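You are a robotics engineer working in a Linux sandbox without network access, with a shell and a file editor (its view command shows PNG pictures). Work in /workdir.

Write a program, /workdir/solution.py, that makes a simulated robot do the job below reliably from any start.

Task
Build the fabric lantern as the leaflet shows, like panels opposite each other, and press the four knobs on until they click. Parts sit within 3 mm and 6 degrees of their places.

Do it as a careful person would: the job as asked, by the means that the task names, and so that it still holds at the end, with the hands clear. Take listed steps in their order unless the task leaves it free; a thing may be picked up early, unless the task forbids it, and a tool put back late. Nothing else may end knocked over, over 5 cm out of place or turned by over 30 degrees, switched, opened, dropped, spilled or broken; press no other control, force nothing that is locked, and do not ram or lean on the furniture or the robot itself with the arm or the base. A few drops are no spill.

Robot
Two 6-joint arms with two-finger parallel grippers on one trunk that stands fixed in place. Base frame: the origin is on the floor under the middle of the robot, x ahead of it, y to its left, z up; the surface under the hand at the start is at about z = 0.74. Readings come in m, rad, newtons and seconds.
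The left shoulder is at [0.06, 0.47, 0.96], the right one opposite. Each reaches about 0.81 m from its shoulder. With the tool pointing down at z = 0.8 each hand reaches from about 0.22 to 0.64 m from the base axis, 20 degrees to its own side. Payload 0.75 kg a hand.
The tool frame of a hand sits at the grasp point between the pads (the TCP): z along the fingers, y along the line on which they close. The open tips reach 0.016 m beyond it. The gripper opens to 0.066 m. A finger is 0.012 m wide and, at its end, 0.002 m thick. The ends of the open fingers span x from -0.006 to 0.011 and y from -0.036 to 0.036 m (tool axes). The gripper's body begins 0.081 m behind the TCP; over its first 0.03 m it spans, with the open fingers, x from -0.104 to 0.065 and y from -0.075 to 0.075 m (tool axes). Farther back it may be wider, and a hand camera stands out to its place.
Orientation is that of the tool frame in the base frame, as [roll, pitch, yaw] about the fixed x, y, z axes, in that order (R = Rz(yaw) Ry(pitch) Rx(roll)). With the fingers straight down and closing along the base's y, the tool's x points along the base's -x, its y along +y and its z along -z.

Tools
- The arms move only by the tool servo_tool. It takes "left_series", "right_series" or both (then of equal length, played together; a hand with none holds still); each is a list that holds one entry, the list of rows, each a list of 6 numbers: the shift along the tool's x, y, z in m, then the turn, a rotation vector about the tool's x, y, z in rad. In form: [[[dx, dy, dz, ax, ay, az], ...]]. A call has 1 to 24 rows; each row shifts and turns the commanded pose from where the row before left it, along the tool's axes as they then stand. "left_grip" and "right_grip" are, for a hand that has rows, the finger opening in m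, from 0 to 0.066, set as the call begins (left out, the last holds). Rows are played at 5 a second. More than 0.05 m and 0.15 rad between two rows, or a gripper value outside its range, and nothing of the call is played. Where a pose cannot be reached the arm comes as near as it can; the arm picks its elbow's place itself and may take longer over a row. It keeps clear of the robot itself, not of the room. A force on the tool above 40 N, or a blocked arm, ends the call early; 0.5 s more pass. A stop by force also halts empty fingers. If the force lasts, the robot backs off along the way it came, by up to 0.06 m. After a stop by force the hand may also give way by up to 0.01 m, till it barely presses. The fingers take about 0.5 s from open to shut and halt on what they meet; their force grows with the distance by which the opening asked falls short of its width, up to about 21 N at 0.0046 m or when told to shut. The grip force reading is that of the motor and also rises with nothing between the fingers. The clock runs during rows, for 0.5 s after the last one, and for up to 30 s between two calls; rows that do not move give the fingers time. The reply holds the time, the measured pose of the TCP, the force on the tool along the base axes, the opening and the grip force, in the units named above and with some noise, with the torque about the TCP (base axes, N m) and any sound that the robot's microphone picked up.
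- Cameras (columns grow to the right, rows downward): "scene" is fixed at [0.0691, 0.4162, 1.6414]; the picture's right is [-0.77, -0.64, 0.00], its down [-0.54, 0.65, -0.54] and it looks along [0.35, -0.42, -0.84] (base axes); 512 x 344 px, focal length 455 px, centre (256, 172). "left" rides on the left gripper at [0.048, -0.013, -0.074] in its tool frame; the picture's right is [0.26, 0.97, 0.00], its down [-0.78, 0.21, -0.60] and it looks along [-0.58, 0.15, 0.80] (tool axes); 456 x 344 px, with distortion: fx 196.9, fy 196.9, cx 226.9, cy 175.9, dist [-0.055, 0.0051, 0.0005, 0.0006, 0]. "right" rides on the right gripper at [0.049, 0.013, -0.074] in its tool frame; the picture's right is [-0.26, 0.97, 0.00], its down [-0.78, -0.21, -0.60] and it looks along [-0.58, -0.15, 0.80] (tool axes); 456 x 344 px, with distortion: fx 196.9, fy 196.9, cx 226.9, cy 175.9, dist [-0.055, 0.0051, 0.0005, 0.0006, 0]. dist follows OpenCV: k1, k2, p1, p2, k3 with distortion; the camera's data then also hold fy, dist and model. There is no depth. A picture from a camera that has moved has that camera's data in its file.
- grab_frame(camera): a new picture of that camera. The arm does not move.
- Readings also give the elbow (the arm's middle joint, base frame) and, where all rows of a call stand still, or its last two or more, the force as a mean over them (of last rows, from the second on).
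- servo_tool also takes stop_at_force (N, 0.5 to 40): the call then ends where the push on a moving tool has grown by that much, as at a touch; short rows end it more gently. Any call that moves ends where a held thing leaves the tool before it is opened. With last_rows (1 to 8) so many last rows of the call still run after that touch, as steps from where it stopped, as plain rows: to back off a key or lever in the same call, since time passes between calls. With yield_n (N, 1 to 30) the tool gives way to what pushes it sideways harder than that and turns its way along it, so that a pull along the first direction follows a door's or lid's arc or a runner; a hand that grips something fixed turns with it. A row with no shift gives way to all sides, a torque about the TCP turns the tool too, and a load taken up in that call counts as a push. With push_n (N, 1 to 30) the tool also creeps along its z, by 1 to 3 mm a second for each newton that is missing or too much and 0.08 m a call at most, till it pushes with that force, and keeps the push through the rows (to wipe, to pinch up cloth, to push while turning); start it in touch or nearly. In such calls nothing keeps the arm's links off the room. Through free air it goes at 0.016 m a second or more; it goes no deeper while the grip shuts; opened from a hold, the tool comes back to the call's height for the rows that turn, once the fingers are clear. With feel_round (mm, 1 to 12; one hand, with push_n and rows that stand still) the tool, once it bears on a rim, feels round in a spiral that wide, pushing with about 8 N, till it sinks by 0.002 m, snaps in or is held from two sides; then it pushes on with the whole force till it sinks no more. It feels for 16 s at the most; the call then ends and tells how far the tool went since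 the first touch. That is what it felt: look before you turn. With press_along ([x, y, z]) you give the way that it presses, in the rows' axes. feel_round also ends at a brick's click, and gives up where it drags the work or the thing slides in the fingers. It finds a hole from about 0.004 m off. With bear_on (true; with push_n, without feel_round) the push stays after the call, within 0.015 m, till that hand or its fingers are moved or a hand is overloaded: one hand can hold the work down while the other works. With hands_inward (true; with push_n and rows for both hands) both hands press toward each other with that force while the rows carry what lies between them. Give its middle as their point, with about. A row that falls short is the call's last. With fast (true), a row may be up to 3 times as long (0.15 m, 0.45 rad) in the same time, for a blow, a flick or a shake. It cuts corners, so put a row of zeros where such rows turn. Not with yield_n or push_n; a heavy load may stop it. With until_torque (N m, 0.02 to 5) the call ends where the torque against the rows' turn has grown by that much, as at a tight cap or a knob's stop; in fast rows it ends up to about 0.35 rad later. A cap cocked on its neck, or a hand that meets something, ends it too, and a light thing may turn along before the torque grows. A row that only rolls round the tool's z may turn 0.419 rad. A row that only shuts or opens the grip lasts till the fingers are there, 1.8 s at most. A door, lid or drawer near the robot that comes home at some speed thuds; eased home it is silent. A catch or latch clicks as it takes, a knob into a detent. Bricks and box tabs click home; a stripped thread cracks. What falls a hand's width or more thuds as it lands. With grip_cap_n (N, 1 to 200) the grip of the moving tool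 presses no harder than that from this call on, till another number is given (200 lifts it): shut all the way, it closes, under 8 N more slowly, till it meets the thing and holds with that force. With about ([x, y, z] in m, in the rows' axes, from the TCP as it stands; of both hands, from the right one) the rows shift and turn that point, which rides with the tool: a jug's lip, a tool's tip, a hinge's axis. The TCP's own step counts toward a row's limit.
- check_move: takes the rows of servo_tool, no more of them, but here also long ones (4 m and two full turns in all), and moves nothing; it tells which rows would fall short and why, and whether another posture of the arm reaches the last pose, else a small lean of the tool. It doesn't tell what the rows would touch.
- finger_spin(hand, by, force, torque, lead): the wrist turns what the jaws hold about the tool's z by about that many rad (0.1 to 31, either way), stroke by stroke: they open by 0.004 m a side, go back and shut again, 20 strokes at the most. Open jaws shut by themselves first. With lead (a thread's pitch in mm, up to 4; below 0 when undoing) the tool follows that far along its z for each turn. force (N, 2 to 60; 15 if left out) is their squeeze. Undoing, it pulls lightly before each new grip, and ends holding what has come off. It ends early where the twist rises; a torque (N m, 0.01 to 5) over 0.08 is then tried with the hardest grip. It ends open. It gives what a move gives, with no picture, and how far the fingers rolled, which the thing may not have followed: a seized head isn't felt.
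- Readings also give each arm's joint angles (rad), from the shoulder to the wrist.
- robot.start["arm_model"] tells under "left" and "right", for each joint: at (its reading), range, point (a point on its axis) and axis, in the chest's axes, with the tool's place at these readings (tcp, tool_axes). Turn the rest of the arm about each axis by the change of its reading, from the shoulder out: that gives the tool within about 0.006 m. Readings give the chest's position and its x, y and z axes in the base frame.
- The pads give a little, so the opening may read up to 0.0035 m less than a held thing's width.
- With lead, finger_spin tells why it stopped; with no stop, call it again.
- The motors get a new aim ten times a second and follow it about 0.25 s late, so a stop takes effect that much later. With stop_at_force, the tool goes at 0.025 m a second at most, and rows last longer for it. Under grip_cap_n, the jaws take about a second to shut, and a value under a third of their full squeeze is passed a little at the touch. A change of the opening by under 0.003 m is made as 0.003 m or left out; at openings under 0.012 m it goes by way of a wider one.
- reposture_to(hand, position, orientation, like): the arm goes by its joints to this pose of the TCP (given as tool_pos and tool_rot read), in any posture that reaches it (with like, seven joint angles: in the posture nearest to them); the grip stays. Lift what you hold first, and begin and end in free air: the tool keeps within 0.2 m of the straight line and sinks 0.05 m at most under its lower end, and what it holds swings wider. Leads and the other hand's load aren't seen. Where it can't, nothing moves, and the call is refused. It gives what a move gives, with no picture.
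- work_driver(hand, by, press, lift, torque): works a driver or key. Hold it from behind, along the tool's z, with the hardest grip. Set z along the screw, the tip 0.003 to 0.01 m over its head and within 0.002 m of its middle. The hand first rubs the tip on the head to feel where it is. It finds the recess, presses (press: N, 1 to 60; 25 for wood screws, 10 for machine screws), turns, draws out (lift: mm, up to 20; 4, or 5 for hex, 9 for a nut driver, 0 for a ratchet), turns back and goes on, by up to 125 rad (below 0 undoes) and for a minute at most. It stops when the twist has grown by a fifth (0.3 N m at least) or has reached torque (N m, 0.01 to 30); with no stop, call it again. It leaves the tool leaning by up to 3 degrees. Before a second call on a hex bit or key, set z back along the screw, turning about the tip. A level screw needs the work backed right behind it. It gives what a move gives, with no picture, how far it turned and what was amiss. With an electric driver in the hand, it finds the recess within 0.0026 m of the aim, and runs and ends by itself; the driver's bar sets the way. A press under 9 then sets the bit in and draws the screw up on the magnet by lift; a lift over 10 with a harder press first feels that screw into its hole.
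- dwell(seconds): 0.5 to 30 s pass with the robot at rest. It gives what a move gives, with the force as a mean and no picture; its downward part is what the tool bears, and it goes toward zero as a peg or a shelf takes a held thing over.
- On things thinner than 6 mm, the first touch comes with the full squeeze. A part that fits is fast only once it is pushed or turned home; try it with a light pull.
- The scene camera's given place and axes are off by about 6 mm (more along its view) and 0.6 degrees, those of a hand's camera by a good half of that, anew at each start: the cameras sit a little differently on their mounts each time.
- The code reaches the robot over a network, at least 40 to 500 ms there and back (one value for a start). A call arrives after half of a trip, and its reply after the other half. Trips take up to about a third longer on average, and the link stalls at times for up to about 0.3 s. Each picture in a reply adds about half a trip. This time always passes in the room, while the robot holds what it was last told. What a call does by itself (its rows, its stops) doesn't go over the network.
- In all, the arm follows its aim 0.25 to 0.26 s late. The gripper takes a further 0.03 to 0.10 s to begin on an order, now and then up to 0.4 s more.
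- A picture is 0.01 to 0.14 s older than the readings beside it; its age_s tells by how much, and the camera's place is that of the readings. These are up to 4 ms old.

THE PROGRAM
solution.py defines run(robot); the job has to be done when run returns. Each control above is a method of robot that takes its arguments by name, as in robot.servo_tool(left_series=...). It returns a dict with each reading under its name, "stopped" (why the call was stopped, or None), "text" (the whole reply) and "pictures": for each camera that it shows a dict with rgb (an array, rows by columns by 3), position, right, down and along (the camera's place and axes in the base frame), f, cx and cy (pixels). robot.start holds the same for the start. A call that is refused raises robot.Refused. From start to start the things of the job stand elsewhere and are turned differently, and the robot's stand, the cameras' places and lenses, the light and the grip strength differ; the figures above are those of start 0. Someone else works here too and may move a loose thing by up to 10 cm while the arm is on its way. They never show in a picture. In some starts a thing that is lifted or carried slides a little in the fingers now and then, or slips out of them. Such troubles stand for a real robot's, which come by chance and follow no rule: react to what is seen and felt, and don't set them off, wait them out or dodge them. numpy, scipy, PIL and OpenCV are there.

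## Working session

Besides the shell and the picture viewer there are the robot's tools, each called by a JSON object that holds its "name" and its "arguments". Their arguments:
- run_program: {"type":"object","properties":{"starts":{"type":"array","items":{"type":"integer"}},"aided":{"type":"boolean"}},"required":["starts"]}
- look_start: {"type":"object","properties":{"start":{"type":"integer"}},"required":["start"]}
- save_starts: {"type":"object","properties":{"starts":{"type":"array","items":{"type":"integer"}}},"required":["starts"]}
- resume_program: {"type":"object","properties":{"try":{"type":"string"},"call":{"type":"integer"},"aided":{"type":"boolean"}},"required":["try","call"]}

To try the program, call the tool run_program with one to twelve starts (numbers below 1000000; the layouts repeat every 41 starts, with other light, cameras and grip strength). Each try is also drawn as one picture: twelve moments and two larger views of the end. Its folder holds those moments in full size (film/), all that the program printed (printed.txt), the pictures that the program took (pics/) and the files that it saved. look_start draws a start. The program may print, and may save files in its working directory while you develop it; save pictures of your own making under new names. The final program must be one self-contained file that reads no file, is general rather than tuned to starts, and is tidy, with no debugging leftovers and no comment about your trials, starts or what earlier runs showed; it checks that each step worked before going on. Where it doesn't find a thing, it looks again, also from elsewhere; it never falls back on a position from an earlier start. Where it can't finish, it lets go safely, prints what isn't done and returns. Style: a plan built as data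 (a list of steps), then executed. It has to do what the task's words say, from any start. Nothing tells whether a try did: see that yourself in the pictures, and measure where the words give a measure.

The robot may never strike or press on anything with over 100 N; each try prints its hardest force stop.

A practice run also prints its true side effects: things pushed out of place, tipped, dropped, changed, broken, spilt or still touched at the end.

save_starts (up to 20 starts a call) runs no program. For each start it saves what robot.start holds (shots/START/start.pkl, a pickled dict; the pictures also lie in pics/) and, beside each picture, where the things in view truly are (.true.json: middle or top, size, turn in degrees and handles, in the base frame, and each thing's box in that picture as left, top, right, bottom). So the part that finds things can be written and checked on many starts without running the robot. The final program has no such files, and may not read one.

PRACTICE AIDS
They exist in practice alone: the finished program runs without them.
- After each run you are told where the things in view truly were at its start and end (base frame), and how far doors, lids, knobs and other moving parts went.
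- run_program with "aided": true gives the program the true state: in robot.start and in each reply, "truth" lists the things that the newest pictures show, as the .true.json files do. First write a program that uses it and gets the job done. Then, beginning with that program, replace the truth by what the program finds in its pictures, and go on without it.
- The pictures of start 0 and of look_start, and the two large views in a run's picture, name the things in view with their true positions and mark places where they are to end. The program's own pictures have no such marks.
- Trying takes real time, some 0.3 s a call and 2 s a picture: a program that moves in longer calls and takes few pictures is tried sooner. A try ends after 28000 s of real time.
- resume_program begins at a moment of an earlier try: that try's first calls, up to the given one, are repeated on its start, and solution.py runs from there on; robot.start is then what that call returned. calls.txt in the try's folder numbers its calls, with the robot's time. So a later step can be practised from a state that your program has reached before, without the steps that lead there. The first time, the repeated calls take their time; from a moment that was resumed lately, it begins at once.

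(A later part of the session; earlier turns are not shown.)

```bash
cd /workdir && cat src/i_builder.py | head -420
```

```text
# ------------------------------------------------------------------------------------------------ skills

KNOB_TRAVEL = 4.5
LOOSE_KINDS = (CUP, CANDLE, KNOB, TOP)


class Seat:
    """The place of a part on the base: in mm from the base's middle, after so many quarter turns."""

    def __init__(self, kind, place, turns=0):
        self.kind, self.local = kind, turn_z(turns * QUARTER) @ pose(np.array(place) * MM)

    def nearest(self, thing):
        """Of the ways in which a thing may sit here, the nearest to how it is turned."""
        return min(turnings(self.kind, self.local), key=lambda T: norm(T - thing.local))


class Builder:
    def __init__(self, robot):
        self.world = World()
        self.arms = [Arm(robot, self.world, name) for name in ("left", "right")]
        self.keep_clear, self.whim = [], 0.0
        for arm in self.arms:
            arm.see(robot.start["pictures"][arm.name])
        for arm in self.arms:
            arm.take_command()

    @property
    def base(self):
        return self.find(BASE)[0]

    # Looking

    def view(self, points, worth, distances):
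        free = [arm for arm in self.arms if not arm.held]
        arm, q = plan_view(self.world, free, points, worth, distances)
        if arm:
            arm.travel(q)
            arm.look()

    def scan(self):
        """Takes the picture that shows most of the table that is not seen lately or covered by something unknown."""
        if self.world.unseen.mean() < 0.04:
            self.world.unseen += 0.3
        unseen = self.world.unseen + 0.5 * RANDOM.random() * self.world.covered
        self.view(CELLS, lambda eye: unseen if eye is None else unseen * sharpness(eye, CELLS), (0.25, 0.42))

    def examine(self, *things):
        """Takes a close picture of the things; of posts and panels, of the sides that are still in doubt."""
        faces = []
        for thing in things:
            if thing.kind in (POST, *PANELS):
                sides = [k for k in range(4) if thing.identified or thing.clues[k % 2] <= thing.clues[k % 2 + 2]]
                faces += [thing.pose @ turn_z(side * QUARTER) @ pose((0.01, 0, height))
                          for side in (sides if thing.kind is POST else (1, 3)) for height in (0.04, 0.08, 0.12)]
            else:
                faces += [pose(point + [0, 0, MM]) @ turn_y(-QUARTER)
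                          for point in apply(thing.pose, RANDOM.choice(thing.kind.points, 8))]
        points, normals = np.array(faces)[:, :3, 3], np.array(faces)[:, :3, 0]
        nearest = 0.13 if any(thing.posture_unknown and thing.kind is not POST for thing in things) else 0.2

        def worth(eye):
            if eye is None:
                return np.ones(len(points))
            return np.clip(nearest * ((eye - points) * normals).sum(1) / norm(eye - points, axis=1) ** 2, 0, 1) ** 2
        self.view(points, worth, (0.12, 0.3))

    def find(self, kind, count=1):
        """The things of a kind that are not built in, looked for until there are so many."""
        for attempt in range(18):
            things = [thing for thing in self.world.all(kind) if not thing.seat]
            doubtful = [thing for thing in things if thing.doubtful]
            if len(things) - len(doubtful) >= count and (not doubtful or attempt > 8):
                return [thing for thing in things if thing not in doubtful]
            if doubtful and len(things) >= count:
                self.examine(*doubtful)
            else:
                self.scan()
        raise Trouble(f"no {kind.name} was found")

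    def survey(self):
        for _ in range(12):
            if self.world.unseen.mean() > 0.14:
                self.scan()
        for kind, count in {**KIT, POST: 4, RED_PANEL: 2, CREAM_PANEL: 2}.items():
            self.find(kind, count)

    # Handling

    def approach(self, carry, handling):
        """Brings the open fingers around the thing, looking at it on the way."""
        thing, arm, grasp, planned = carry.thing, carry.arm, carry.grasp, carry.thing.pose
        arm.claim(stations(planned @ grasp, LIFT))
        arm.grip((handling.opening or 30) * MM)
        arm.travel(arm.solve(planned @ grasp @ up(-STANDOFF)))
        thing.loosen(*thing.play(0.5, 0.005))
        arm.look()
        if thing not in self.world.things or thing.misses >= 1 or norm((thing.pose - planned)[:3, 3]) > 0.012:
            raise Trouble(f"the {thing.kind.name} is not where it was")
        if norm((inv(thing.pose @ grasp) @ arm.hand.pose)[:2, 3]) > 3 * MM:
            arm.aim(thing.pose @ grasp @ up(-STANDOFF))
            arm.look()
        if not handling.opening:
            arm.grip(0)
        arm.settle(thing.pose @ grasp, GRIP_POINT, (thing.pose @ grasp)[:3, 2], 1.3 * MM)

    def seize(self, carry):
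        thing, arm, handling = carry.thing, carry.arm, HANDLING[carry.thing.kind]
        self.approach(carry, handling)
        arm.grip(0)
        if abs(arm.opening / MM + 1 - handling.width) > 2.5:
            self.let_go(arm, handling)
            thing.loosen(*thing.play(5, 0.05))
            thing.misses = 1
            raise Trouble(f"the fingers missed the {thing.kind.name}")
        self.take_hold(carry)

    @staticmethod
    def take_hold(carry):
        """From now on the thing rides on the hand, centred between the fingers and flat against them."""
        _, thing, arm, grasp, hold, _ = carry
        off = twist_of(inv(grasp @ GRIP_POINT) @ inv(thing.pose) @ arm.hand.pose @ GRIP_POINT) * [1, 0, 1, 0.5, 1, 0.5]
        thing.attach(arm.hand, [0.8 * MM, 0.4 * MM, 0.8 * MM, 0.015, 0.02, 0.02],
                     GRIP_POINT @ inv(hold @ GRIP_POINT @ nudge(off)), arm.hand.pose @ GRIP_POINT)
        arm.held, arm.held_opening, thing.seat = thing, arm.opening, None

    def pick(self, carry):
        """Takes a thing up: straight out of a hole, from under the robot's stand, or else along the fingers."""
        thing, lift = carry.thing, lift_of(carry.thing)
        self.seize(carry)
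        start, under = thing.pose, (STAND_FRONT + 12) * MM - apply(thing.pose, thing.kind.points)[:, 0].min()
        if lift:
            shifts = [(0, 0, lift)]
        elif thing.kind is TOP and under > 0:
            shifts = [(0, 0, 0.024), (under, 0, 0.024)]
        else:
            shifts = [LIFT * -DOWN if thing.kind is TOP else -STANDOFF * carry.arm.hand.pose[:3, 2]]
        for shift in shifts:
            self.steer(thing, pose(shift) @ start, touching=True)

    @staticmethod
    def let_go(arm, handling):
        arm.held = None
        arm.grip(handling.opening * MM)
        arm.aim(arm.hand.pose @ up(-STANDOFF))

    @staticmethod
    def steer(thing, T, touching=False):
        thing.holder.aim(T @ inv(thing.local), thing.local, touching)

    def leave_on_table(self, thing, goal):
        arm, place = thing.holder, pose((thing.pose - goal)[:3, 3] * [1, 1, 0]) @ goal
        if thing.fallen:
            thing.tumble(place)
            place = on_table(*thing.middle[:2], bearing(place)) @ POSTURES[thing.kind][0]
        thing.attach(None, spread(0.1, 0.1, 0.001, 0), place)
        thing.loosen(*thing.play(3, 0.04))
        self.let_go(arm, HANDLING[thing.kind])
        arm.look()

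    def look_at_load(self, arm, slide, watcher=None):
        """Looks at a held thing, which may have slid in the fingers by about so many mm."""
        arm.held.loosen(*arm.held.play(slide, 0.012 * slide))
        for viewer in filter(None, (watcher, arm)):
            viewer.look()
        for viewer in (watcher, arm) if watcher else ():
            self.world.track(viewer, viewer.picture, arm.held)

    def berths(self, thing):
        """The free holes or slots in which a post or a panel can stand."""
        rack = POST_RACK if thing.kind is POST else PANEL_RACK
        places = [(host, T) for host in self.world.all(rack) for _, T in RIDERS[rack]]
        places += [(self.base, seat.local) for seat in POST_SEATS if thing.kind is POST]
        taken = [other.pose for other in self.world.all(POST, *PANELS) if other is not thing]
        return [Goal(0, T @ turn_z(k * QUARTER), host) for host, T in places for k in range(0, 4, thing.kind.folds)
                if all(norm((host.pose @ T - other)[:2, 3]) > 0.02 for other in taken)]

    def free_spots(self, thing, room):
        """Spots on the bare table from which the thing is easy to take: the best few and some others."""
        tall = Room(self.world, [t.body for t in self.world.all(POST, *PANELS) if t is not thing], -np.inf)
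        bare = cv2.erode(np.uint8(self.world.is_table).reshape(GRID.shape[:2]), np.ones((3, 1)), borderValue=0)
        spots = []
        for cell in GRID[bare > 0]:
            body = Body(thing.kind, on_table(*cell[:2], heading(thing.pose)))
            spare = room.clearance(body, 0.05)
            if spare > 0.02 and reach_to(cell) < 0.58 and cell[0] > 0.24:
                crowding = 40 * (0.05 - spare) + 30 * (0.1 - tall.clearance(body, 0.1))
                stretch = 10 * max(reach_to(cell) - 0.5, 0) + 2 * (norm((cell - shoulder(-1))[:2]) > 0.58)
                spots.append(Goal(crowding + stretch + 4 * norm(cell - thing.middle), body.pose))
        spots.sort(key=lambda spot: spot.cost)
        return spots[:6] + spots[6::len(spots) // 12 + 1]

    def resting_places(self, thing):
        """Where and how a thing may be put down. One that stays fallen is to come within easy reach."""
        room = Room(self.world, self.world.bodies(thing) + self.keep_clear, -np.inf)
        spots = self.free_spots(thing, room)
        if thing.kind in LOOSE_KINDS:
            goals = [Goal(spot.cost, T) for spot in spots for T in turnings(thing.kind, spot.pose)]
        else:
            goals = self.berths(thing)
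        for spot, yaw, release in itertools.product(spots, np.arange(-3, 3.1, 0.5), RELEASES[thing.kind] if thing.fallen else ()):
            T = on_table(*spot.pose[:2, 3], yaw) @ release.pose
            unhandy = (tilt(T) > 1) * (2 * abs(yaw) + 60 * abs(reach_to(spot.pose[:3, 3]) - 0.42))
            if room.clearance(Body(thing.kind, T), 0.02) > 0.015 and T[0, 3] > self.world.table_edge:
                goals.append(Goal(spot.cost + release.cost + unhandy, T))
        return goals

    def set_aside(self, thing, seat=None):
        """Moves a thing out of the way or, given its seat, to where it can be grasped for that seat."""
        goals = self.resting_places(thing)
        while carry := plan_carry(self.world, thing, goals, LIFT, whim=self.whim):
            if seat is None or tilt(thing.pose) > 1 or self.plan_fit(thing, seat, carry.goal.pose):
                self.pick(carry)
                return self.set_down(thing, carry.goal)
            goals = [goal for goal in goals if not any(np.allclose(goal.pose, T) for T in turnings(thing.kind, carry.goal.pose))]
        raise Trouble(f"there is no way to move the {thing.kind.name}")

    def set_down(self, thing, goal):
        if goal.host:
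            return self.place(thing, goal.host, goal.local)
        self.carry_over(thing.holder, goal.pose, LIFT)
        self.look_at_load(thing.holder, 2)
        if not self.world.shows_bare(thing.holder, Body(thing.kind, goal.pose)):
            raise Trouble(f"something lies where the {thing.kind.name} was to go")
        self.steer(thing, up(5 * MM) @ goal.pose)
        self.steer(thing, up(-2 * MM) @ goal.pose, touching=True)
        self.leave_on_table(thing, goal.pose)

    def put_back(self, thing):
        """Returns a held thing to a rack or to the table."""
        if thing.kind is BASE:
            return self.leave_on_table(thing, on_table(0, 0, heading(thing.pose)))
        others = Room(self.world, self.world.bodies(thing))
        rise = next(h for h in itertools.count(0.01, 0.01) if others.clearance(Body(thing.kind, up(h) @ thing.pose), 1) > 0.015)
        self.steer(thing, up(rise) @ thing.pose, touching=True)
        goals = [goal._replace(cost=goal.cost + self.hardship(thing, goal.pose)) for goal in self.resting_places(thing)]
        if not any(goal.cost < np.inf for goal in goals):
            raise Trouble(f"there is no place for the {thing.kind.name}")
        self.set_down(thing, min(goals, key=lambda goal: goal.cost + self.whim * RANDOM.random()))

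    def abandon(self, thing):
        """Lowers a held thing until it rests on something, and lets go."""
        others = Room(self.world, self.world.bodies(thing))
        fall = next(h for h in itertools.count(0, 2 * MM) if others.clearance(Body(thing.kind, up(-h) @ thing.pose), 1) < MM)
        self.steer(thing, up(-fall) @ thing.pose, touching=True)
        self.leave_on_table(thing, thing.pose)

    def hardship(self, thing, goal):
        """The strain of bringing a held thing to the goal as it lies in the hand."""
        q = thing.holder.solve(goal @ inv(thing.local))
        if strain(q) == np.inf:
            return np.inf
        spare = thing.holder.spare(Room(self.world, self.world.bodies(thing)), q, 0, HANDLING[thing.kind].opening * MM)
        return strain(q) if min(spare) > -(3 + 2 * self.whim) * MM else np.inf

    def carry_over(self, arm, goal, hover):
        T = goal @ inv(arm.held.local)
        arm.claim(stations(T, hover))
        arm.travel(arm.solve(up(hover) @ T))

    # The steps

    def bring_base(self):
        """Slides the base to where both arms reach all of the lantern."""
        for _ in range(12):
            self.survey()
            base, sites = self.base, building_sites(self.world.table_edge)
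            offs = [inv(site) @ base.pose for site in sites]
            reached = next((rank for rank, off in enumerate(offs) if norm(off[:2, 3]) < 0.014 + 0.004 * self.whim
                            and abs(np.sin(2 * heading(off))) < 0.24), None)
            carry = None if reached in (0, 1) else plan_slide(self.world, base, sites[:reached], reached is None, self.whim)
            if carry:
                self.slide_base(carry, sites[0])
            elif reached is None:
                raise Trouble("there is no way to slide the base")
            else:
                base.rename_sides(turn_z(-QUARTER * round(heading(offs[reached]) / QUARTER)))
                self.keep_clear = [Body(WORK_SPACE, base.pose)]
                return
        raise Trouble("the base did not come to its place")

    def slide_base(self, carry, site):
        """Slides the base to the carry's goal if its lane is free; else moves one thing out of the lane."""
        base, arm, goal = carry.thing, carry.arm, carry.goal.pose
        lane = [between(base.pose, goal, share) for share in np.linspace(0, 1, 6)]
        self.keep_clear = [Body(WORK_SPACE, site), *(Body(BASE, T) for T in lane)]

        def within(margin):
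            return [thing for thing in self.world.all(*LOOSE_KINDS) if blocks(thing.body, base, goal, margin)]

        if in_way := within(LANE_MARGIN):
            self.set_aside(max(in_way, key=lambda thing: thing.middle[2] + self.whim * RANDOM.random()))
            return
        if near := within(0.11):
            self.examine(*near)
        if not any(thing.misses >= 1 for thing in near):
            arm.claim([T @ carry.grasp for T in lane])
            self.seize(carry)
            if not within(5 * MM):
                self.steer(base, up(-2.5 * MM) @ goal, touching=True)
                self.steer(base, pose((*(goal - base.pose)[:2, 3].clip(-0.012, 0.012), -MM)) @ goal, touching=True)
            self.put_back(base)

    def clear_work_space(self):
        """Moves away what would be in the way, or hard to grasp once the lantern stands."""
        def trouble_with(thing, *beside):
            carry = plan_carry(self.world, thing, [Goal(0, thing.pose)], 0, beside=beside)
            return carry.cost if carry else np.inf

        for thing in self.find(KNOB, 4) + self.find(TOP):
            distance = gap(thing.body, self.base.body, 0.2)
            if distance < (0.055 if thing.kind is KNOB else 0.015) or distance < 0.15 and (
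                    trouble_with(thing, Body(LANTERN, self.base.pose)) > np.clip(trouble_with(thing) + 2, 7, 20)):
                self.set_aside(thing)

    def part_in(self, seat):
        return next((thing for thing in self.world.things if thing.seat is seat), None)

    def plan_fit(self, thing, seat, start=None):
        goals = [Goal(0, T, self.base) for T in turnings(seat.kind, seat.local)]
        return plan_carry(self.world, thing, goals, HANDLING[seat.kind].hover * MM, whim=self.whim, start=start)

    def choose(self, seat):
        """The part for a seat and its carry. A post is chosen so that the others fit the remaining corners."""
        things, seats = self.find(seat.kind), [seat]
        things = [thing for thing in things if thing.parent is self.base] or things
        if seat.kind is POST:
            seats += [other for other in POST_SEATS if other is not seat and not self.part_in(other)][:len(things) - 1]
        carries = [[self.plan_fit(thing, each) for thing in things] for each in seats]
        chosen = linear_sum_assignment([[carry.cost if carry else 1000 for carry in row] for row in carries])[1][0]
        return things[chosen], carries[0][chosen]

    def bring(self, seat):
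        """Brings a part to its seat, by way of a second grasp if need be."""
        for _ in range(5):
            thing, carry = self.choose(seat)
            if carry:
                self.pick(carry)
                self.place(thing, self.base, carry.goal.local)
                return thing
            self.set_aside(thing, seat)
        raise Trouble(f"there is no way to bring the {seat.kind.name} to its seat")

    def fit(self, seat):
        """Fills the seat, unless an attempt that was broken off has done so."""
        there = [thing for thing in self.find(seat.kind) if thing.parent is self.base
                 and norm((thing.local - seat.local)[:3, 3]) < 0.01 and self.sits(thing, seat.nearest(thing), self.world.looks)]
        thing = there[0] if there else self.bring(seat)
        play = spread(0.3, 0.15 + (seat.kind is KNOB), 0.003, 0.025 * (seat.kind is POST) + 0.004)
        thing.attach(self.base, play, seat.nearest(thing))
        thing.seat = seat

    def press(self, seat):
        """Presses a knob home with the shut fingertips, ever harder until it clicks."""
        knob, base = self.part_in(seat), self.base
        carry = plan_carry(self.world, knob, [Goal(0, knob.pose)], LIFT, whim=self.whim, handling=PRESSING)
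        if carry is None:
            raise Trouble("there is no way to press the knob")
        arm, clicks = carry.arm, carry.arm.clicks
        self.approach(carry._replace(grasp=up(4 * MM) @ carry.grasp), PRESSING)
        on_knob = knob.pose @ carry.grasp
        arm.aim(up(-MM) @ on_knob, touching=True)
        for force in range(10, 31, 4):
            arm.push(up((arm.hand.pose - on_knob)[2, 3]) @ on_knob, force)
            if arm.clicks > clicks:
                break
        arm.aim(up(LIFT) @ on_knob, touching=True)
        arm.grip(HANDLING[KNOB].opening * MM)
        knob.attach(base, spread(0.4, 3, 0.003, 0), up(-KNOB_TRAVEL * MM) @ seat.local)
        if arm.clicks == clicks:
            self.examine(knob)
            if knob.seen < self.world.looks or (seat.local - knob.local)[2, 3] < 0.7 * KNOB_TRAVEL * MM:
                raise Trouble("the knob did not click")

    def place(self, thing, host, local):
        """Sets the held thing into the host at the pose local, lets go and checks that it stays there."""
        arm, handling = thing.holder, HANDLING[thing.kind]
        if host.kind is PANEL_RACK:
            handling = handling._replace(entry=18, hover=32)
        self.carry_over(arm, host.pose @ local, handling.hover * MM)
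        watcher = self.insert(thing, host, local, handling)
        thing.attach(host, spread(1, 1.5, 0.015, 0.02 * (thing.kind.folds > 0)), local)
        self.let_go(arm, handling)
        host.loosen(*host.play(0.5, 0.005))
        looks = self.world.looks
        for viewer in filter(None, (watcher, arm)):
            viewer.look()
        if not self.sits(thing, local, looks):
            raise Trouble(f"the {thing.kind.name} does not sit in its place")

    def sits(self, thing, local, since):
        """Whether the pictures after the given one show the thing at the pose local on its host."""
        for _ in range(3):
            off = twist_of(inv(local) @ thing.local)
            if thing.seen > since and norm(off[:3]) < 2.5 * MM and norm(off[3:5]) < 0.08 and abs(off[5]) < 0.3:
                return True
            self.examine(thing)
        return False

    def post_watcher(self, arm, goal, handling, elsewhere):
        """Brings the other hand's camera to where it sees the held thing enter from the side."""
        thing, entry = arm.held, up((handling.entry + 3) * MM) @ goal
        foot = thing.kind.points[thing.kind.points[:, 2] < thing.kind.points[:, 2].min() + 0.012]
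        points = apply(entry, RANDOM.choice(foot, 40))
        bodies = arm.bodies_at(stations(goal @ inv(thing.local), handling.hover * MM)[:3])

        def worth(eye):
            if eye is None:
                return np.ones(len(points))
            novelty = min(0.3 + 10 * norm(eye - arm.other.camera.pose[:3, 3]), 1) if elsewhere else 1
            return novelty * np.minimum(norm(unit(eye - points)[:, :2], axis=1), 0.9) / norm(eye - points, axis=1).clip(0.14)
        watcher, q = plan_view(self.world, [arm.other], points, worth, (0.15, 0.42), [*bodies, Body(thing.kind, entry)])
        if watcher and q is not watcher.q:
            watcher.travel(q)
        return watcher

    def insert(self, thing, host, local, handling):
        """Lowers the held thing into the host, in light tries until it enters. Returns the arm that watched.
```

```bash
cd /workdir && sed -n 420,500p src/i_builder.py; cat src/h_planning.py
```

```text
        """Lowers the held thing into the host, in light tries until it enters. Returns the arm that watched.

        A touch from below pushes the hand outward, so the aim is a little toward the shoulder.
        """
        arm, misses = thing.holder, []

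        def hand_at(height, spot=(0, 0)):
            return host.pose @ local @ pose(np.append(spot, height) * MM) @ inv(thing.local)

        def off():
            return (inv(host.pose @ local) @ thing.pose)[:3, 3] / MM

        def look(slide):
            host.loosen(*host.play(0.2 + 0.2 * slide, 0.002))
            self.look_at_load(arm, slide, watcher)

        def hovers(height):
            arm.settle(hand_at(height, spot), thing.local, DOWN, 0.7 * MM)
            look(0.1)
            return norm(off()[:2] - spot) < 1

        def goes_home():
            if not arm.probe((off()[2] - handling.entry) * MM) or thing.kind in PANELS and arm.load_has_turned():
                return False
            if thing.kind is not KNOB:
                arm.aim(hand_at(-1.5, spot), thing.local, touching=True)
                for force in (4, 8):
                    if off()[2] > 0.5:
                        arm.push(hand_at(off()[2], spot), force)
            return off()[2] < 5

        for attempt in range(18):
            if attempt % 6 == 0:
                watcher = self.post_watcher(arm, host.pose @ local, handling, attempt > 0)
                look(2)
            if self.hardship(thing, host.pose @ local) == np.inf:
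                raise Trouble(f"the {thing.kind.name} has slid too far in the fingers")
            inward = unit(apply(inv(host.pose @ local), shoulder(arm.side))[:2])
            spot = next_spot(0.6 * inward, misses)
            if all(map(hovers, sorted({handling.hover - 11, handling.entry + 3}, reverse=True))):
                spot = off()[:2]
                misses.append(spot)
                if goes_home():
                    return watcher
                arm.aim(hand_at(handling.hover - 4), thing.local, touching=True)
                look(1.5)
        thing.fallen = thing.kind in (KNOB, CUP)
        raise Trouble(f"the {thing.kind.name} did not enter")

    def inspect(self):
        """Makes sure that the top frame and the knobs, which rest on all the rest, still show in their seats."""
        since = self.world.looks
        for _ in range(5):
            unseen = [thing for thing in self.world.all(TOP, KNOB) if thing.seen <= since]
            if not unseen:
                return
            self.examine(*unseen)
        raise Trouble("not all parts show in their seats")

    def recover(self):
        """Frees the hands after a step has failed."""
        for arm in self.arms:
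            for remedy in (self.put_back, self.put_back, self.put_back, self.abandon):
                if arm.held:
                    with contextlib.suppress(Trouble):
                        remedy(arm.held)
            if arm.held:
                raise Trouble(f"the {arm.held.kind.name} cannot be put down")

    def withdraw(self):
        for arm in self.arms:
            arm.park()


# ---------------------------------------------------------------------------------------------- planning

STANDOFF, LIFT, LANE_MARGIN = 0.042, 0.03, 0.014
# Where the lantern may be built: beyond the table's edge, and to the left of the robot's middle.
SITES = [(0.07, -0.07), (0.065, -0.05), (0.09, -0.07), (0.07, -0.09), (0.065, -0.03), (0.11, -0.06)]
Handling = namedtuple("Handling", "width opening entry hover grasps")
# The grasp is the hand's pose on the thing before the fingers shut, the hold is that pose afterwards.
Carry = namedtuple("Carry", "cost thing arm grasp hold goal")
View = namedtuple("View", "value arm q")


class Goal(namedtuple("Goal", "cost local host", defaults=[None])):
    """A place for a thing: in a host's frame, or in the robot's where there is none."""

    @property
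    def pose(self):
        return self.host.pose @ self.local if self.host else self.local


def grasps(height, yaws, leans, rolls=(0,), out=0):
    """Hand poses in a thing's frame, each with a cost for its slant. Angles are in degrees here."""
    return [(min(abs(lean) / 25, 3) ** 2 + (roll / 25) ** 2,
             turn_z(np.radians(yaw)) @ pose((0, out * MM, height * MM)) @ turn_x(np.radians(roll))
             @ turn_y(-np.radians(lean)) @ TOOL_DOWN @ inv(GRIP_POINT))
            for yaw, lean, roll in itertools.product(range(0, 360, 360 // yaws), leans, rolls)]


# In mm: the width between the fingers, their opening around it, and the heights above its seat
# at which the part begins to enter and at which it is clear of everything.
HANDLING = {
    BASE: Handling(45, 60, 0, 0, [grasp for out in (-45.5, 45.5)
                                  for grasp in grasps(22, 4, range(-24, 25, 8), range(-18, 19, 9), out)]),
    CUP: Handling(44, 62, 6, 20, grasps(14, 18, range(-30, 41, 10))),
    CANDLE: Handling(36, 56, 17, 31, grasps(30, 18, range(-30, 51, 10))),
    POST: Handling(18, 34, 16, 30, [(cost + extra, T) for height, extra in ((130, 1.5), (105, 0))
                                    for cost, T in grasps(height, 4, range(-45, 81, 5))]),
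    RED_PANEL: Handling(5, 24, 140, 173, grasps(130, 2, range(-50, 51, 5))),
    TOP: Handling(10, 34, 19, 33, grasps(44, 2, range(-24, 25, 6), range(-30, 31, 6))),
    KNOB: Handling(21.6, 40, 6.5, 20.5, grasps(9.5, 18, range(-32, 41, 8))),
}
HANDLING[CREAM_PANEL] = HANDLING[RED_PANEL]
FALLEN_GRASPS = {kind: [grasp for height in heights for grasp in grasps(height, yaws, range(-156, 157, 6))]
                 for kind, yaws, heights in ((CUP, 2, [10]), (CANDLE, 2, [22]), (KNOB, 2, [8]), (POST, 4, [45, 75, 105, 130]))}
# How a fallen part may be let go: aslant so that it tips upright, else on its side, else upside down as it was.
RELEASES = {kind: [Goal(cost, resting(kind, turn_y(slant))) for cost, slant in ((6, 0.35), (20, QUARTER), (26, 1.88), (45, np.pi))]
            for kind in (CUP, CANDLE, KNOB)}
RELEASES[POST] = [Goal(25, T) for T in POSTURES[POST][0] @ [turn_z(side * QUARTER) for side in range(4)]]
PRESSING = Handling(0, 0, 0, 0, grasps(20.4, 18, range(-18, 19, 6), range(-12, 13, 12)))


def turnings(kind, T):
    """The poses in which a thing looks the same as at T."""
    count = kind.folds or 18
    return [T @ turn_z(2 * np.pi * k / count) for k in range(count)]


def ways_to_grasp(kind, T, handling, whim):
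    """Costs, grasps and holds for a thing at the pose T. A lying thing rolls to suit the fingers."""
    if tilt(T) < 1:
        spins, holds = [(0, whim * RANDOM.random() * (kind.folds == 0))], handling.grasps
    elif is_lying(T):
        spins, holds = [(20 * angle**2, angle) for angle in np.linspace(-0.54, 0.54, 5)], FALLEN_GRASPS[kind]
    else:
        spins, holds = [(0, angle) for angle in np.arange(9) * np.pi / 9], FALLEN_GRASPS[kind]
    ways = [(cost + extra + whim * RANDOM.random(), turn_z(angle) @ hold, hold)
            for extra, angle in spins for cost, hold in holds]
    return [(cost, grasp, hold) for cost, grasp, hold in ways if (T @ grasp)[2, 2] < 0]


def reach_to(point):
    """How far a point lies from the nearer shoulder, as seen from above."""
    return min(norm((point - shoulder(side))[:2]) for side in (1, -1))


def lift_of(thing):
    """How far a thing has to rise straight up to leave what it stands in."""
    if thing.parent is None:
        return 0
    return HANDLING[thing.kind].hover * MM if thing.parent.kind is BASE else LIFT


def stations(T, rise):
    """The hand's poses around a grasp at T: backed off along the fingers, and raised with the thing."""
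    return [T, up(rise) @ T, T @ up(-STANDOFF), T @ up(-STANDOFF / 2), up(rise / 2) @ T]


def strain(q):
    """A cost for postures in which the arm is hard to steer."""
    if not within_limits(q):
        return np.inf
    return 2 * (max(0.95 - q[2], 0) / 0.35) ** 2 + (q[3] / 0.7) ** 2 + (max(0.6 - q[4], 0) / 0.3) ** 2 + (q[5] / 2.5) ** 2


def by_pose(function):
    """Remembers the results of function(arm, T, rise)."""
    known = {}

    def remembered(arm, T, rise):
        key = arm, rise, (T.round(5) + 0.0).tobytes()
        if key not in known:
            known[key] = function(arm, T, rise)
        return known[key]
    return remembered


def plan_carry(world, thing, goals, hover, slid=False, whim=0.0, handling=None, start=None, beside=()):
    """The cheapest way for one arm to bring the thing from where it is, or from start, to one of the goals; or None.

    With whim, chance has a say and less room will do, so that a second attempt differs from the first.
    """
    handling, room = handling or HANDLING[thing.kind], Room(world, [*world.bodies(thing), *beside])
    lift, start = lift_of(thing), thing.pose if start is None else start

    @by_pose
    def awkward(arm, T, rise):
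        cost = strain(arm.solve(T)) if T[2, 2] < 0 else np.inf
        return cost if cost == np.inf else max(cost, *(strain(arm.solve(S)) for S in stations(T, rise)[1:3]))

    @by_pose
    def crowded(arm, T, rise):
        spare = np.full(3, MARGIN)
        for S in stations(T, rise):
            spare = np.minimum(spare, arm.spare(room, arm.solve(S), MARGIN, handling.opening * MM))
            if np.any(spare < -whim * MM * np.array([1.5, 3, 3])):
                return np.inf
        return 3 * ((1 - spare / MARGIN) ** 2).sum()

    options, best = [], Carry(np.inf, *[None] * 5)
    for arm, (cost, grasp, hold) in itertools.product(world.arms, ways_to_grasp(thing.kind, start, handling, whim)):
        cost += awkward(arm, start @ grasp, lift)
        if cost < np.inf and (tilt(start) < 1 or crowded(arm, start @ grasp, lift) < np.inf):
            options += [Carry(cost + goal.cost + awkward(arm, goal.pose @ hold, hover), thing, arm, grasp, hold, goal)
                        for goal in goals]
    for option in sorted(options, key=lambda carry: carry.cost):
        cost, _, arm, grasp, hold, goal = option
        if cost >= best.cost:
            break
        stops = [(start @ grasp, lift), (goal.pose @ hold, hover)]
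        stops += [(between(start, goal.pose, share) @ hold, 0) for share in (0.5, 0.25, 0.75) if slid]
        for stop in stops:
            cost += crowded(arm, *stop) if cost < best.cost else 0
        if cost < best.cost:
            best = option._replace(cost=cost)
    return best if best.arm else None


def building_sites(table_edge):
    """Poses for the base, the best first, with its x axis pointing away from the left arm."""
    places = np.add(SITES, (max(table_edge, 0.22), 0))
    places = sorted(places, key=lambda place: max(norm(place - shoulder(-1)[:2]), 0.5))
    return [on_table(x, y, np.arctan2(y - shoulder(1)[1], x - shoulder(1)[0])) for x, y in places]


def blocks(body, base, goal, margin):
    """Whether the base would draw near the body, to within the margin, as it slides to the goal."""
    gaps = [gap(body, Body(BASE, between(base.pose, goal, share)), margin + 0.006) for share in np.linspace(0, 1, 14)]
    return min(gaps) < min(margin, gaps[0] - 2 * MM)


def plan_slide(world, base, sites, part_way, whim):
    """The carry that slides the base past the racks to one of the sites, the earlier the better, or part of the way."""
    turns = [(rank, abs(heading(inv(base.pose) @ T)), T) for rank, site in enumerate(sites) for T in turnings(BASE, site)]
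    goals = [Goal(3 * rank + turn, T) for rank, turn, T in turns if turn < 1.6]
    for cost, T, _ in 6 * goals[:2] if part_way else ():
        aside = pose((*RANDOM.normal(0, 0.03, 2), 0))
        goals.append(Goal(cost + 15, aside @ between(base.pose, T, RANDOM.uniform(0.3, 0.8))))
    goals = [goal for goal in goals if not any(blocks(rack.body, base, goal.pose, LANE_MARGIN) for rack in world.all(*RIDERS))]
    return plan_carry(world, base, goals, 0, slid=True, whim=whim)


def next_spot(guess, misses):
    """The likeliest place of a hole near the guess, given the places at which it was missed; in mm."""
    spots = guess + list(itertools.product(np.linspace(-4, 4, 33), repeat=2))
    odds = np.exp(-((spots - guess) ** 2).sum(1) / 4)
    for miss in misses:
        odds *= 1 - 0.7 * np.exp(-((spots - miss) ** 2).sum(1) / 1.5)
    return spots[odds.argmax()]


def plan_view(world, arms, points, worth, distances, bodies=None):
    """The arm and posture that show most of the points; worth(eye) rates each point from a camera's place.

    The bodies stand for the other arm where that is going to move.
    """
    others = {arm: world.bodies(arm.other.hand) + (bodies or arm.other.bodies()) for arm in arms}
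    rooms = {arm: Room(world, others[arm], arm.room().floor) for arm in arms}

    def better(best, arm, q):
        if strain(q) > 9:
            return best
        fingers = arm.bodies(q)[0]
        camera = fingers.pose @ arm.camera.local
        values = worth(camera[:3, 3]) / (1 + 0.15 * np.sqrt(abs(q - arm.q) @ LEVERS))
        if values.sum() <= best.value or fingers.pose[0, 3] > 0.57 or camera[0, 3] < 0.15:
            return best
        pixels, shows = in_view(arm.picture, camera, [fingers, *others[arm]], points)
        value = values @ (shows * (0.6 + 0.4 * arm.picture.shows(pixels, 40)))
        return View(value, arm, q) if value > best.value and min(arm.spare(rooms[arm], q, 0.03)) > 0.025 else best

    best, wanted = View(0, None, None), worth(None) + 0.1
    for arm in arms:
        best = better(best, arm, arm.q) if bodies else best
        for target in RANDOM.choice(points, 600 if bodies else 150, p=wanted / wanted.sum()):
            best = better(best, arm, view_of(arm, target, RANDOM.uniform(*distances)))
    for _ in range(150 if bodies else 40):
        if best.arm:
            best = better(best, best.arm, best.q + RANDOM.normal(0, 0.025, 6) / LEVERS)
    return best.arm, best.q


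def view_of(arm, target, distance):
    """A random posture in which the arm's camera faces the target."""
    outward = target - shoulder(arm.side)
    yaw = np.arctan2(outward[1], outward[0])
    turn = turn_z(yaw + RANDOM.normal(0, 0.6)) @ turn_y(RANDOM.uniform(-1.7, 0.1)) @ TOOL_DOWN
    sight = unit(np.array([RANDOM.normal(0, 0.2), RANDOM.normal(-0.15, 0.2), 1]))
    return arm.solve(pose(target) @ turn @ turn_z(RANDOM.normal(0, 0.7)) @ pose(-apply(arm.camera.local, distance * sight)))
```

```bash
cd /workdir && cat src/g_arm.py
```

```text
# -------------------------------------------------------------------------------------------------- arms

WANDER = spread(0.35, 0.35, 0.0015, 0.0015)
LEVERS = np.array([0.6, 0.6, 0.45, 0.3, 0.3, 0.11])
STIFFNESS = np.array([45, 250, 227, 45, 120, 18])
# By how much a command leads a falling and a rising joint, and how that grows with the joint's load.
LEAD = 1e-3 * np.array([[-5, 0, 0, -2.6, -2, -4.3], [5, 0, 0, 2, 0.4, 6.3]])
LEAD_BY_LOAD = 1e-3 * np.array([[0, -4.4, -5.3, -18, -13, 0], [0, -1.1, -1.15, -18, -13, 0]])
LEAST_STROKE = 1e-3 * np.array([5, 5, 7, 3, 3, 8])
MARGIN = 0.015
ROW_GRAIN = np.repeat([0.1 * MM, np.radians(0.01)], 3)
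STILL = [0.0] * 6
# In mm outward, sideways and up; most of the sideways swing is lost in the shoulder's friction.
STIRRING = [(-1.5, -6, -4), (1.5, -6, -4), (1.5, 6, -4), (-2, 6, -4), (-2, -6, -4), (0, 0, -4)]


class Linkage(Frame):
    """An arm's joints. Its state: the offsets of the joints and of the mount, flex under load, link lengths."""

    def __init__(self, world, side):
        deviation = [*[0.02] * 3, *[0.045] * 3, *spread(5, 5, 0.008, 0), 0, 0.0015, 0.003, 0.02, 0.02, 0, 1.5 * MM, 1.5 * MM]
        super().__init__(world, None, np.eye(4), deviation)
        self.side, self.q, self.errors, self.slopes = side, np.zeros(6), np.zeros(len(deviation)), None

    def mount(self, errors):
        return pose(shoulder(self.side)) @ nudge(errors[6:12]) @ pose(-shoulder(self.side))

    def offsets(self, q, errors):
        return errors[:6] + errors[12:18] * gravity_load(self.side, q)

    def frames(self, q, errors):
        return self.mount(errors) @ arm_frames(self.side, q + self.offsets(q, errors), errors[18:])

    def solve(self, T):
        q = inverse(self.side, inv(self.mount(self.errors)) @ T, self.errors[18:])
        return q - self.offsets(q - self.errors[:6], self.errors)

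    def move(self, q):
        self.q, self.slopes = q, None
        self.correct(0)

    def correct(self, change):
        self.errors += change
        self.local = self.frames(self.q, self.errors)[1]

    def own_motion(self):
        if self.slopes is None:
            self.slopes = derivative(lambda errors: self.frames(self.q, errors)[1], self.errors)
        return self.slopes


class Arm:
    """One arm. Joint angles q are as the motors read them; poses are where the hand truly is."""

    def __init__(self, robot, world, name):
        self.robot, self.world, self.name, self.side = robot, world, name, 1 if name == "left" else -1
        self.links = Linkage(world, self.side)
        self.flange = Frame(world, self.links, np.eye(4), spread(1, 1.5, 0.004, 0))
        self.hand = Frame(world, self.flange, np.eye(4), WANDER)
        self.read(robot.start)
        self.mount = inv(self.reading) @ self.camera_reading(robot.start["pictures"][name])
        self.camera = Frame(world, self.hand, self.mount, spread(3, 4, 0.005, 0.005))
        self.picture, self.finger_looks, self.offset_sums = None, 0, 0.2 * np.eye(6, 7)
        self.command, self.way, self.extra_lead = None, np.zeros(6), np.zeros((2, 6))
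        self.held, self.held_opening, self.clicks = None, 0, 0
        self.parking = inverse(self.side, pose((0.29, 0.45 * self.side, 1.08)) @ TOOL_DOWN)
        world.arms.append(self)

    @property
    def other(self):
        return next(arm for arm in self.world.arms if arm is not self)

    @property
    def q(self):
        return self.links.q

    def solve(self, T):
        return self.links.solve(T @ inv(self.flange.local @ self.hand.local))

    def bodies(self, q=None, opening=None):
        """Fingers, gripper and forearm."""
        fore, tool = self.links.frames(self.q if q is None else q, self.links.errors)
        hand = tool @ self.flange.local @ self.hand.local
        fingers = finger_hull(round((self.opening if opening is None else opening) / MM))
        return [Body(fingers, hand), Body(GRIPPER_BODY, hand), Body(FOREARM_SHAPE, fore)]

    def bodies_at(self, poses):
        return [body for T in poses for body in self.bodies(self.solve(T))]

    # Sensing

    @staticmethod
    def camera_reading(data):
        axes = np.array([data["right"], data["down"], data["along"]]).T
        return pose(data["position"], Rotation.from_matrix(axes).as_rotvec())

    def read(self, reply):
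        """Merges the readings of the joints with those of the tool."""
        turn = Rotation.from_euler("xyz", reply[self.name + "_tool_rot"]).as_rotvec()
        q = np.delete(reply[self.name + "_joint angles"], 2)
        weights = np.repeat([3.5, 0.35], 3)
        J = weights[:, None] * derivative(functools.partial(forward, self.side), q)
        miss = weights * twist_of(inv(forward(self.side, q)) @ pose(reply[self.name + "_tool_pos"], turn))
        self.arrive(q + np.linalg.solve(J.T @ J + np.eye(6), J.T @ miss))
        self.reading, self.opening = forward(self.side, self.q), reply[self.name + "_opening"]

    def arrive(self, q):
        """Takes over joint angles. What the arm's model does not explain is forgotten as the arm moves on."""
        keep = 0.97 * np.exp(-norm(q - self.q) / 0.5)
        self.links.move(q)
        self.hand.local = nudge(keep * twist_of(self.hand.local))
        self.world.fade(self.hand, keep)
        self.hand.loosen(WANDER * np.sqrt(1 - keep**2), self.hand.pose @ up(-0.1))

    def see(self, data):
        """The camera's place is the finest reading of the arm, once its steady offset from the others is fitted."""
        T = self.camera_reading(data) @ inv(self.mount)
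        A = np.hstack([np.eye(3), T[:3, :3]])
        self.offset_sums += A.T @ np.column_stack([A, (T - self.reading)[:3, 3].clip(-3 * MM, 3 * MM)])
        offset = A @ np.linalg.solve(self.offset_sums[:, :6], self.offset_sums[:, 6])
        self.arrive(inverse(self.side, pose(-offset) @ T))
        self.picture = Picture(data, self.picture.table_colour if self.picture else (135, 152, 130))
        self.world.observe(self, self.picture)

    def photograph(self):
        return self.call("grab_frame", camera=self.name)["pictures"][self.name]

    def look(self):
        self.see(self.photograph())

    def load_has_turned(self):
        """Looks at the load alone, since an arm that bears on something is bent."""
        thing, before, was_seen = self.held, self.held.local, self.held.seen == self.world.looks
        self.world.looks += 1
        thing.loosen(*thing.play(1.5, 0.02))
        self.world.track(self, Picture(self.photograph(), self.picture.table_colour), thing)
        return (was_seen and thing.seen < self.world.looks) or tilt(inv(before) @ thing.local) > 0.045

    # Moving

    def lead(self, q, way):
        """How far the command must lead the joints to move them the given way: +1, -1, or 0 to stay."""
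        falling, rising = LEAD + LEAD_BY_LOAD * gravity_load(self.side, q) + self.extra_lead
        return falling + (rising - falling) * (way + 1) / 2

    def rows_to(self, command, pace=1.0):
        """The rows that take the command to the given one along a straight line of the joints."""
        for parts in itertools.count(1):
            T, rows = forward(self.side, self.command), np.zeros((parts, 6))
            for row, q in zip(rows, np.linspace(self.command, command, parts + 1)[1:]):
                row[:] = (twist_of(inv(T) @ forward(self.side, q)) / ROW_GRAIN).round() * ROW_GRAIN
                T = T @ nudge(row)
            if max(norm(rows[:, :3], axis=1).max() / 0.048, norm(rows[:, 3:], axis=1).max() / 0.145) < pace:
                self.command = inverse(self.side, T)
                return rows.tolist()

    def call(self, control, **arguments):
        try:
            return getattr(self.robot, control)(**arguments)
        except self.robot.Refused as refusal:
            raise Trouble(f"{control} was refused: {refusal}") from refusal

    def send(self, rows, **options):
        for first in range(0, len(rows), 24):
            reply = self.call("servo_tool", **{self.name + "_series": [rows[first:first + 24]]}, **options)
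            for arm in self.world.arms:
                arm.read(reply)
            self.clicks += "snap" in reply["text"] or "click" in reply["text"]
            cut_short = reply["stopped"] or "out of reach" in reply["text"]
            if cut_short:
                self.take_command()
            if self.held and self.opening < self.held_opening / 2:
                self.drop()
            if cut_short and np.any(rows):
                raise Trouble(f"the {self.name} arm was stopped: {reply['stopped'] or 'out of reach'}")

    def drop(self):
        thing, self.held = self.held, None
        self.world.forget(thing)
        raise Trouble(f"the {thing.kind.name} slipped out of the fingers")

    def take_command(self):
        """Sets the commanded pose outright, since rows only shift it."""
        self.command = self.q + self.lead(self.q, 0)
        T = forward(self.side, self.command)
        self.read(self.call("reposture_to", hand=self.name, position=T[:3, 3].tolist(),
                            orientation=Rotation.from_matrix(T[:3, :3]).as_euler("xyz").tolist(),
                            like=np.insert(self.command, 2, 0).tolist()))

    def drive(self, corners, pace, learning):
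        """Moves the joints through the corners, taking up their friction first wherever they turn round.

        The share `learning` of what they miss the goal by is added to their leads.
        """
        rows, start = [], self.q
        for goal in corners:
            before, self.way = self.way, np.where(abs(goal - start) > 0.002, np.sign(goal - start), self.way)
            if np.any(self.way != before) or (rows and pace > 0.5):
                rows += self.rows_to(start + self.lead(start, self.way))
            rows += self.rows_to(goal + self.lead(goal, self.way), pace)
            start = goal
        self.send(rows + [STILL])
        self.extra_lead += learning * (start - self.q).clip(-0.012, 0.012) * [self.way < 0, self.way > 0]

    def line_to(self, T, point):
        """The corners that take the hand to T and a point that rides on it along a straight line."""
        start, goal = self.hand.pose @ point, T @ point
        parts = 1 + int(norm(goal[:3, 3] - start[:3, 3]) / 0.022)
        corners = [self.solve(between(start, goal, (k + 1) / parts) @ inv(point)) for k in range(parts)]
        if np.any(abs(np.diff([self.q, *corners], axis=0)) > 0.7):
            raise Trouble("the way leads out of the arm's reach")
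        return corners

    def aim(self, T, point=GRIP_POINT, touching=False):
        corners = self.line_to(T, point)
        self.drive(corners, 0.08 if touching and len(corners) == 1 else 0.25, 0 if touching else 0.25)

    def settle(self, T, point, along, tolerance):
        """Comes to T by a short stroke along a direction, repeated until the point ends near enough to its line."""
        goal = self.solve(T)
        stroke = goal - self.solve(pose(-0.01 * along) @ T)
        stroke = np.copysign(np.maximum(abs(stroke), LEAST_STROKE), stroke)
        for learning in (0.4, 0.3, 0.3, 0.2):
            run_up = self.line_to(pose(-0.01 * along) @ T, point)[:-1]
            self.drive([*run_up, *(goal - share * stroke for share in (1, 0.6, 0.3, 0))], 0.25, learning)
            miss = ((self.hand.pose - T) @ point)[:3, 3]
            if norm(np.cross(miss, along)) < tolerance and abs(miss @ along) < 2 * MM:
                return

    def probe(self, drop):
        """Lowers the load onto a hole that far below it and, if it is blocked, stirs. Tells whether it went in.

        A blocked hand still reads as sinking by a third of the way, since the arm bends.
        """
        on_rim, outward = up(-drop) @ self.hand.pose, turn_z(-self.side * self.q[0])

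        def depth_after(offsets, pace):
            self.drive([self.solve(pose(shift) @ on_rim) for shift in apply(outward, offsets) * MM], pace, 0)
            return ((on_rim - self.hand.pose) @ self.held.local)[2, 3] / MM
        sinks = depth_after([(0, 0, -4)], 0.25) > 2.5 or depth_after(STIRRING, 0.5) > 2.2
        return sinks and depth_after([(0, 0, -9)], 0.1) > 5.4

    def push(self, T, force):
        """Presses down with the force; the hand is to stay at T."""
        q = self.solve(T)
        torque = -force * self.reading[2, :3] @ derivative(lambda q: forward(self.side, q) @ GRIP_POINT, q)[:3]
        self.way = np.clip(torque / STIFFNESS / 0.01, -1, 1)
        self.send(self.rows_to(q + self.lead(q, self.way) + torque / STIFFNESS, 0.15) + [STILL])

    def grip(self, opening):
        self.send([STILL], **{self.name + "_grip": float(opening)})

    # Finding a way

    def spare(self, room, q, enough, opening=None):
        """The room left around fingers, gripper, forearm and load, beyond what their shapes may be off."""
        bodies = self.bodies(q, opening)
        if self.held and opening is None:
            bodies.append(Body(self.held.kind, bodies[0].pose @ self.held.local))
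        return [room.clearance(body, enough + off) - off for body, off in zip(bodies, np.array([2, 7, 10, 2]) * MM)]

    def room(self):
        """Where things are still to be found, the arm stays above their height."""
        missing = [0.19 if kind in RIDERS else 0.06 for kind in (POST_RACK, PANEL_RACK, TOP, CANDLE)
                   if not self.world.all(kind)]
        return Room(self.world, self.world.bodies(self.hand) + self.other.bodies(), TABLE + max(missing, default=0))

    def posture_above(self, q):
        """A random posture near q, with the hand either drawn up and back or swung up by the shoulder."""
        if RANDOM.random() < 0.3:
            shift = RANDOM.normal([0, 0, 0.05], 0.025)
            return inverse(self.side, pose(shift) @ forward(self.side, q) @ up(RANDOM.uniform(-0.06, 0)))
        return q + RANDOM.uniform(0.1, 1) * RANDOM.normal([0, -0.5, 0.15, 0, 0, 0], [0.2, 0.2, 0.3, 0.1, 0.25, 0.2])

    def route(self, goal, margin):
        """The corners of a way to the goal that keeps the margin, except near a tight end; or None."""
        room, ends = self.room(), np.array([self.q, goal])
        at_ends = np.array([self.spare(room, q, 2 * margin) for q in ends]) - 2 * MM

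        @functools.lru_cache(maxsize=None)
        def is_free(a, b):
            gone, length = 0, abs(nodes[b] - nodes[a]) @ LEVERS
            while gone < length:
                q = nodes[a] + (nodes[b] - nodes[a]) * gone / length
                needed = (at_ends.T + 5 * margin * abs(ends - q) @ LEVERS).min(1, initial=margin)
                spare = (self.spare(room, q, 0.05) - needed).min()
                if spare < 0:
                    return False
                gone += spare + 0.8 * margin
            return True

        nodes = list(ends)
        for count in (0, 40, 80, 120):
            for end in RANDOM.choice(ends, count):
                q = self.posture_above(end)
                if within_limits(q) and min(self.spare(room, q, 2 * margin)) > margin:
                    nodes.append(q)
            lengths = cdist(nodes * LEVERS, nodes * LEVERS) + 0.1
            while (after := dijkstra(lengths, indices=1, return_predecessors=True)[1])[0] >= 0:
                path = [0]
                while path[-1] != 1:
                    path.append(after[path[-1]])
                blocked = next((edge for edge in zip(path, path[1:]) if not is_free(*sorted(edge))), None)
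                if blocked is None:
                    return [nodes[number] for number in path[1:]]
                lengths[blocked] = lengths[blocked[::-1]] = np.inf
        return None

    def travel(self, goal):
        corners = self.route(goal, MARGIN)
        if corners is None and not self.other.held and goal is not self.parking:
            self.other.park()
        corners = corners or self.route(goal, 0.7 * MARGIN) or self.route(goal, 0.25 * MARGIN)
        if corners is None:
            raise Trouble(f"the {self.name} arm has no free way")
        self.drive(corners, 0.8 if self.held else 1.0, 0.2)
        if np.sort(abs(self.q - goal))[-2] > 0.04:
            self.take_command()
            self.drive([goal], 0.25, 0)

    def park(self):
        if abs(self.q - self.parking).max() > 0.05:
            self.travel(self.parking)

    def claim(self, poses):
        """Sends the other arm away if it would be near when this hand comes to the poses."""
        if any(gap(own, body, 0.06) < 0.06 for own in self.bodies_at(poses) for body in self.other.bodies()):
            self.other.park()
```

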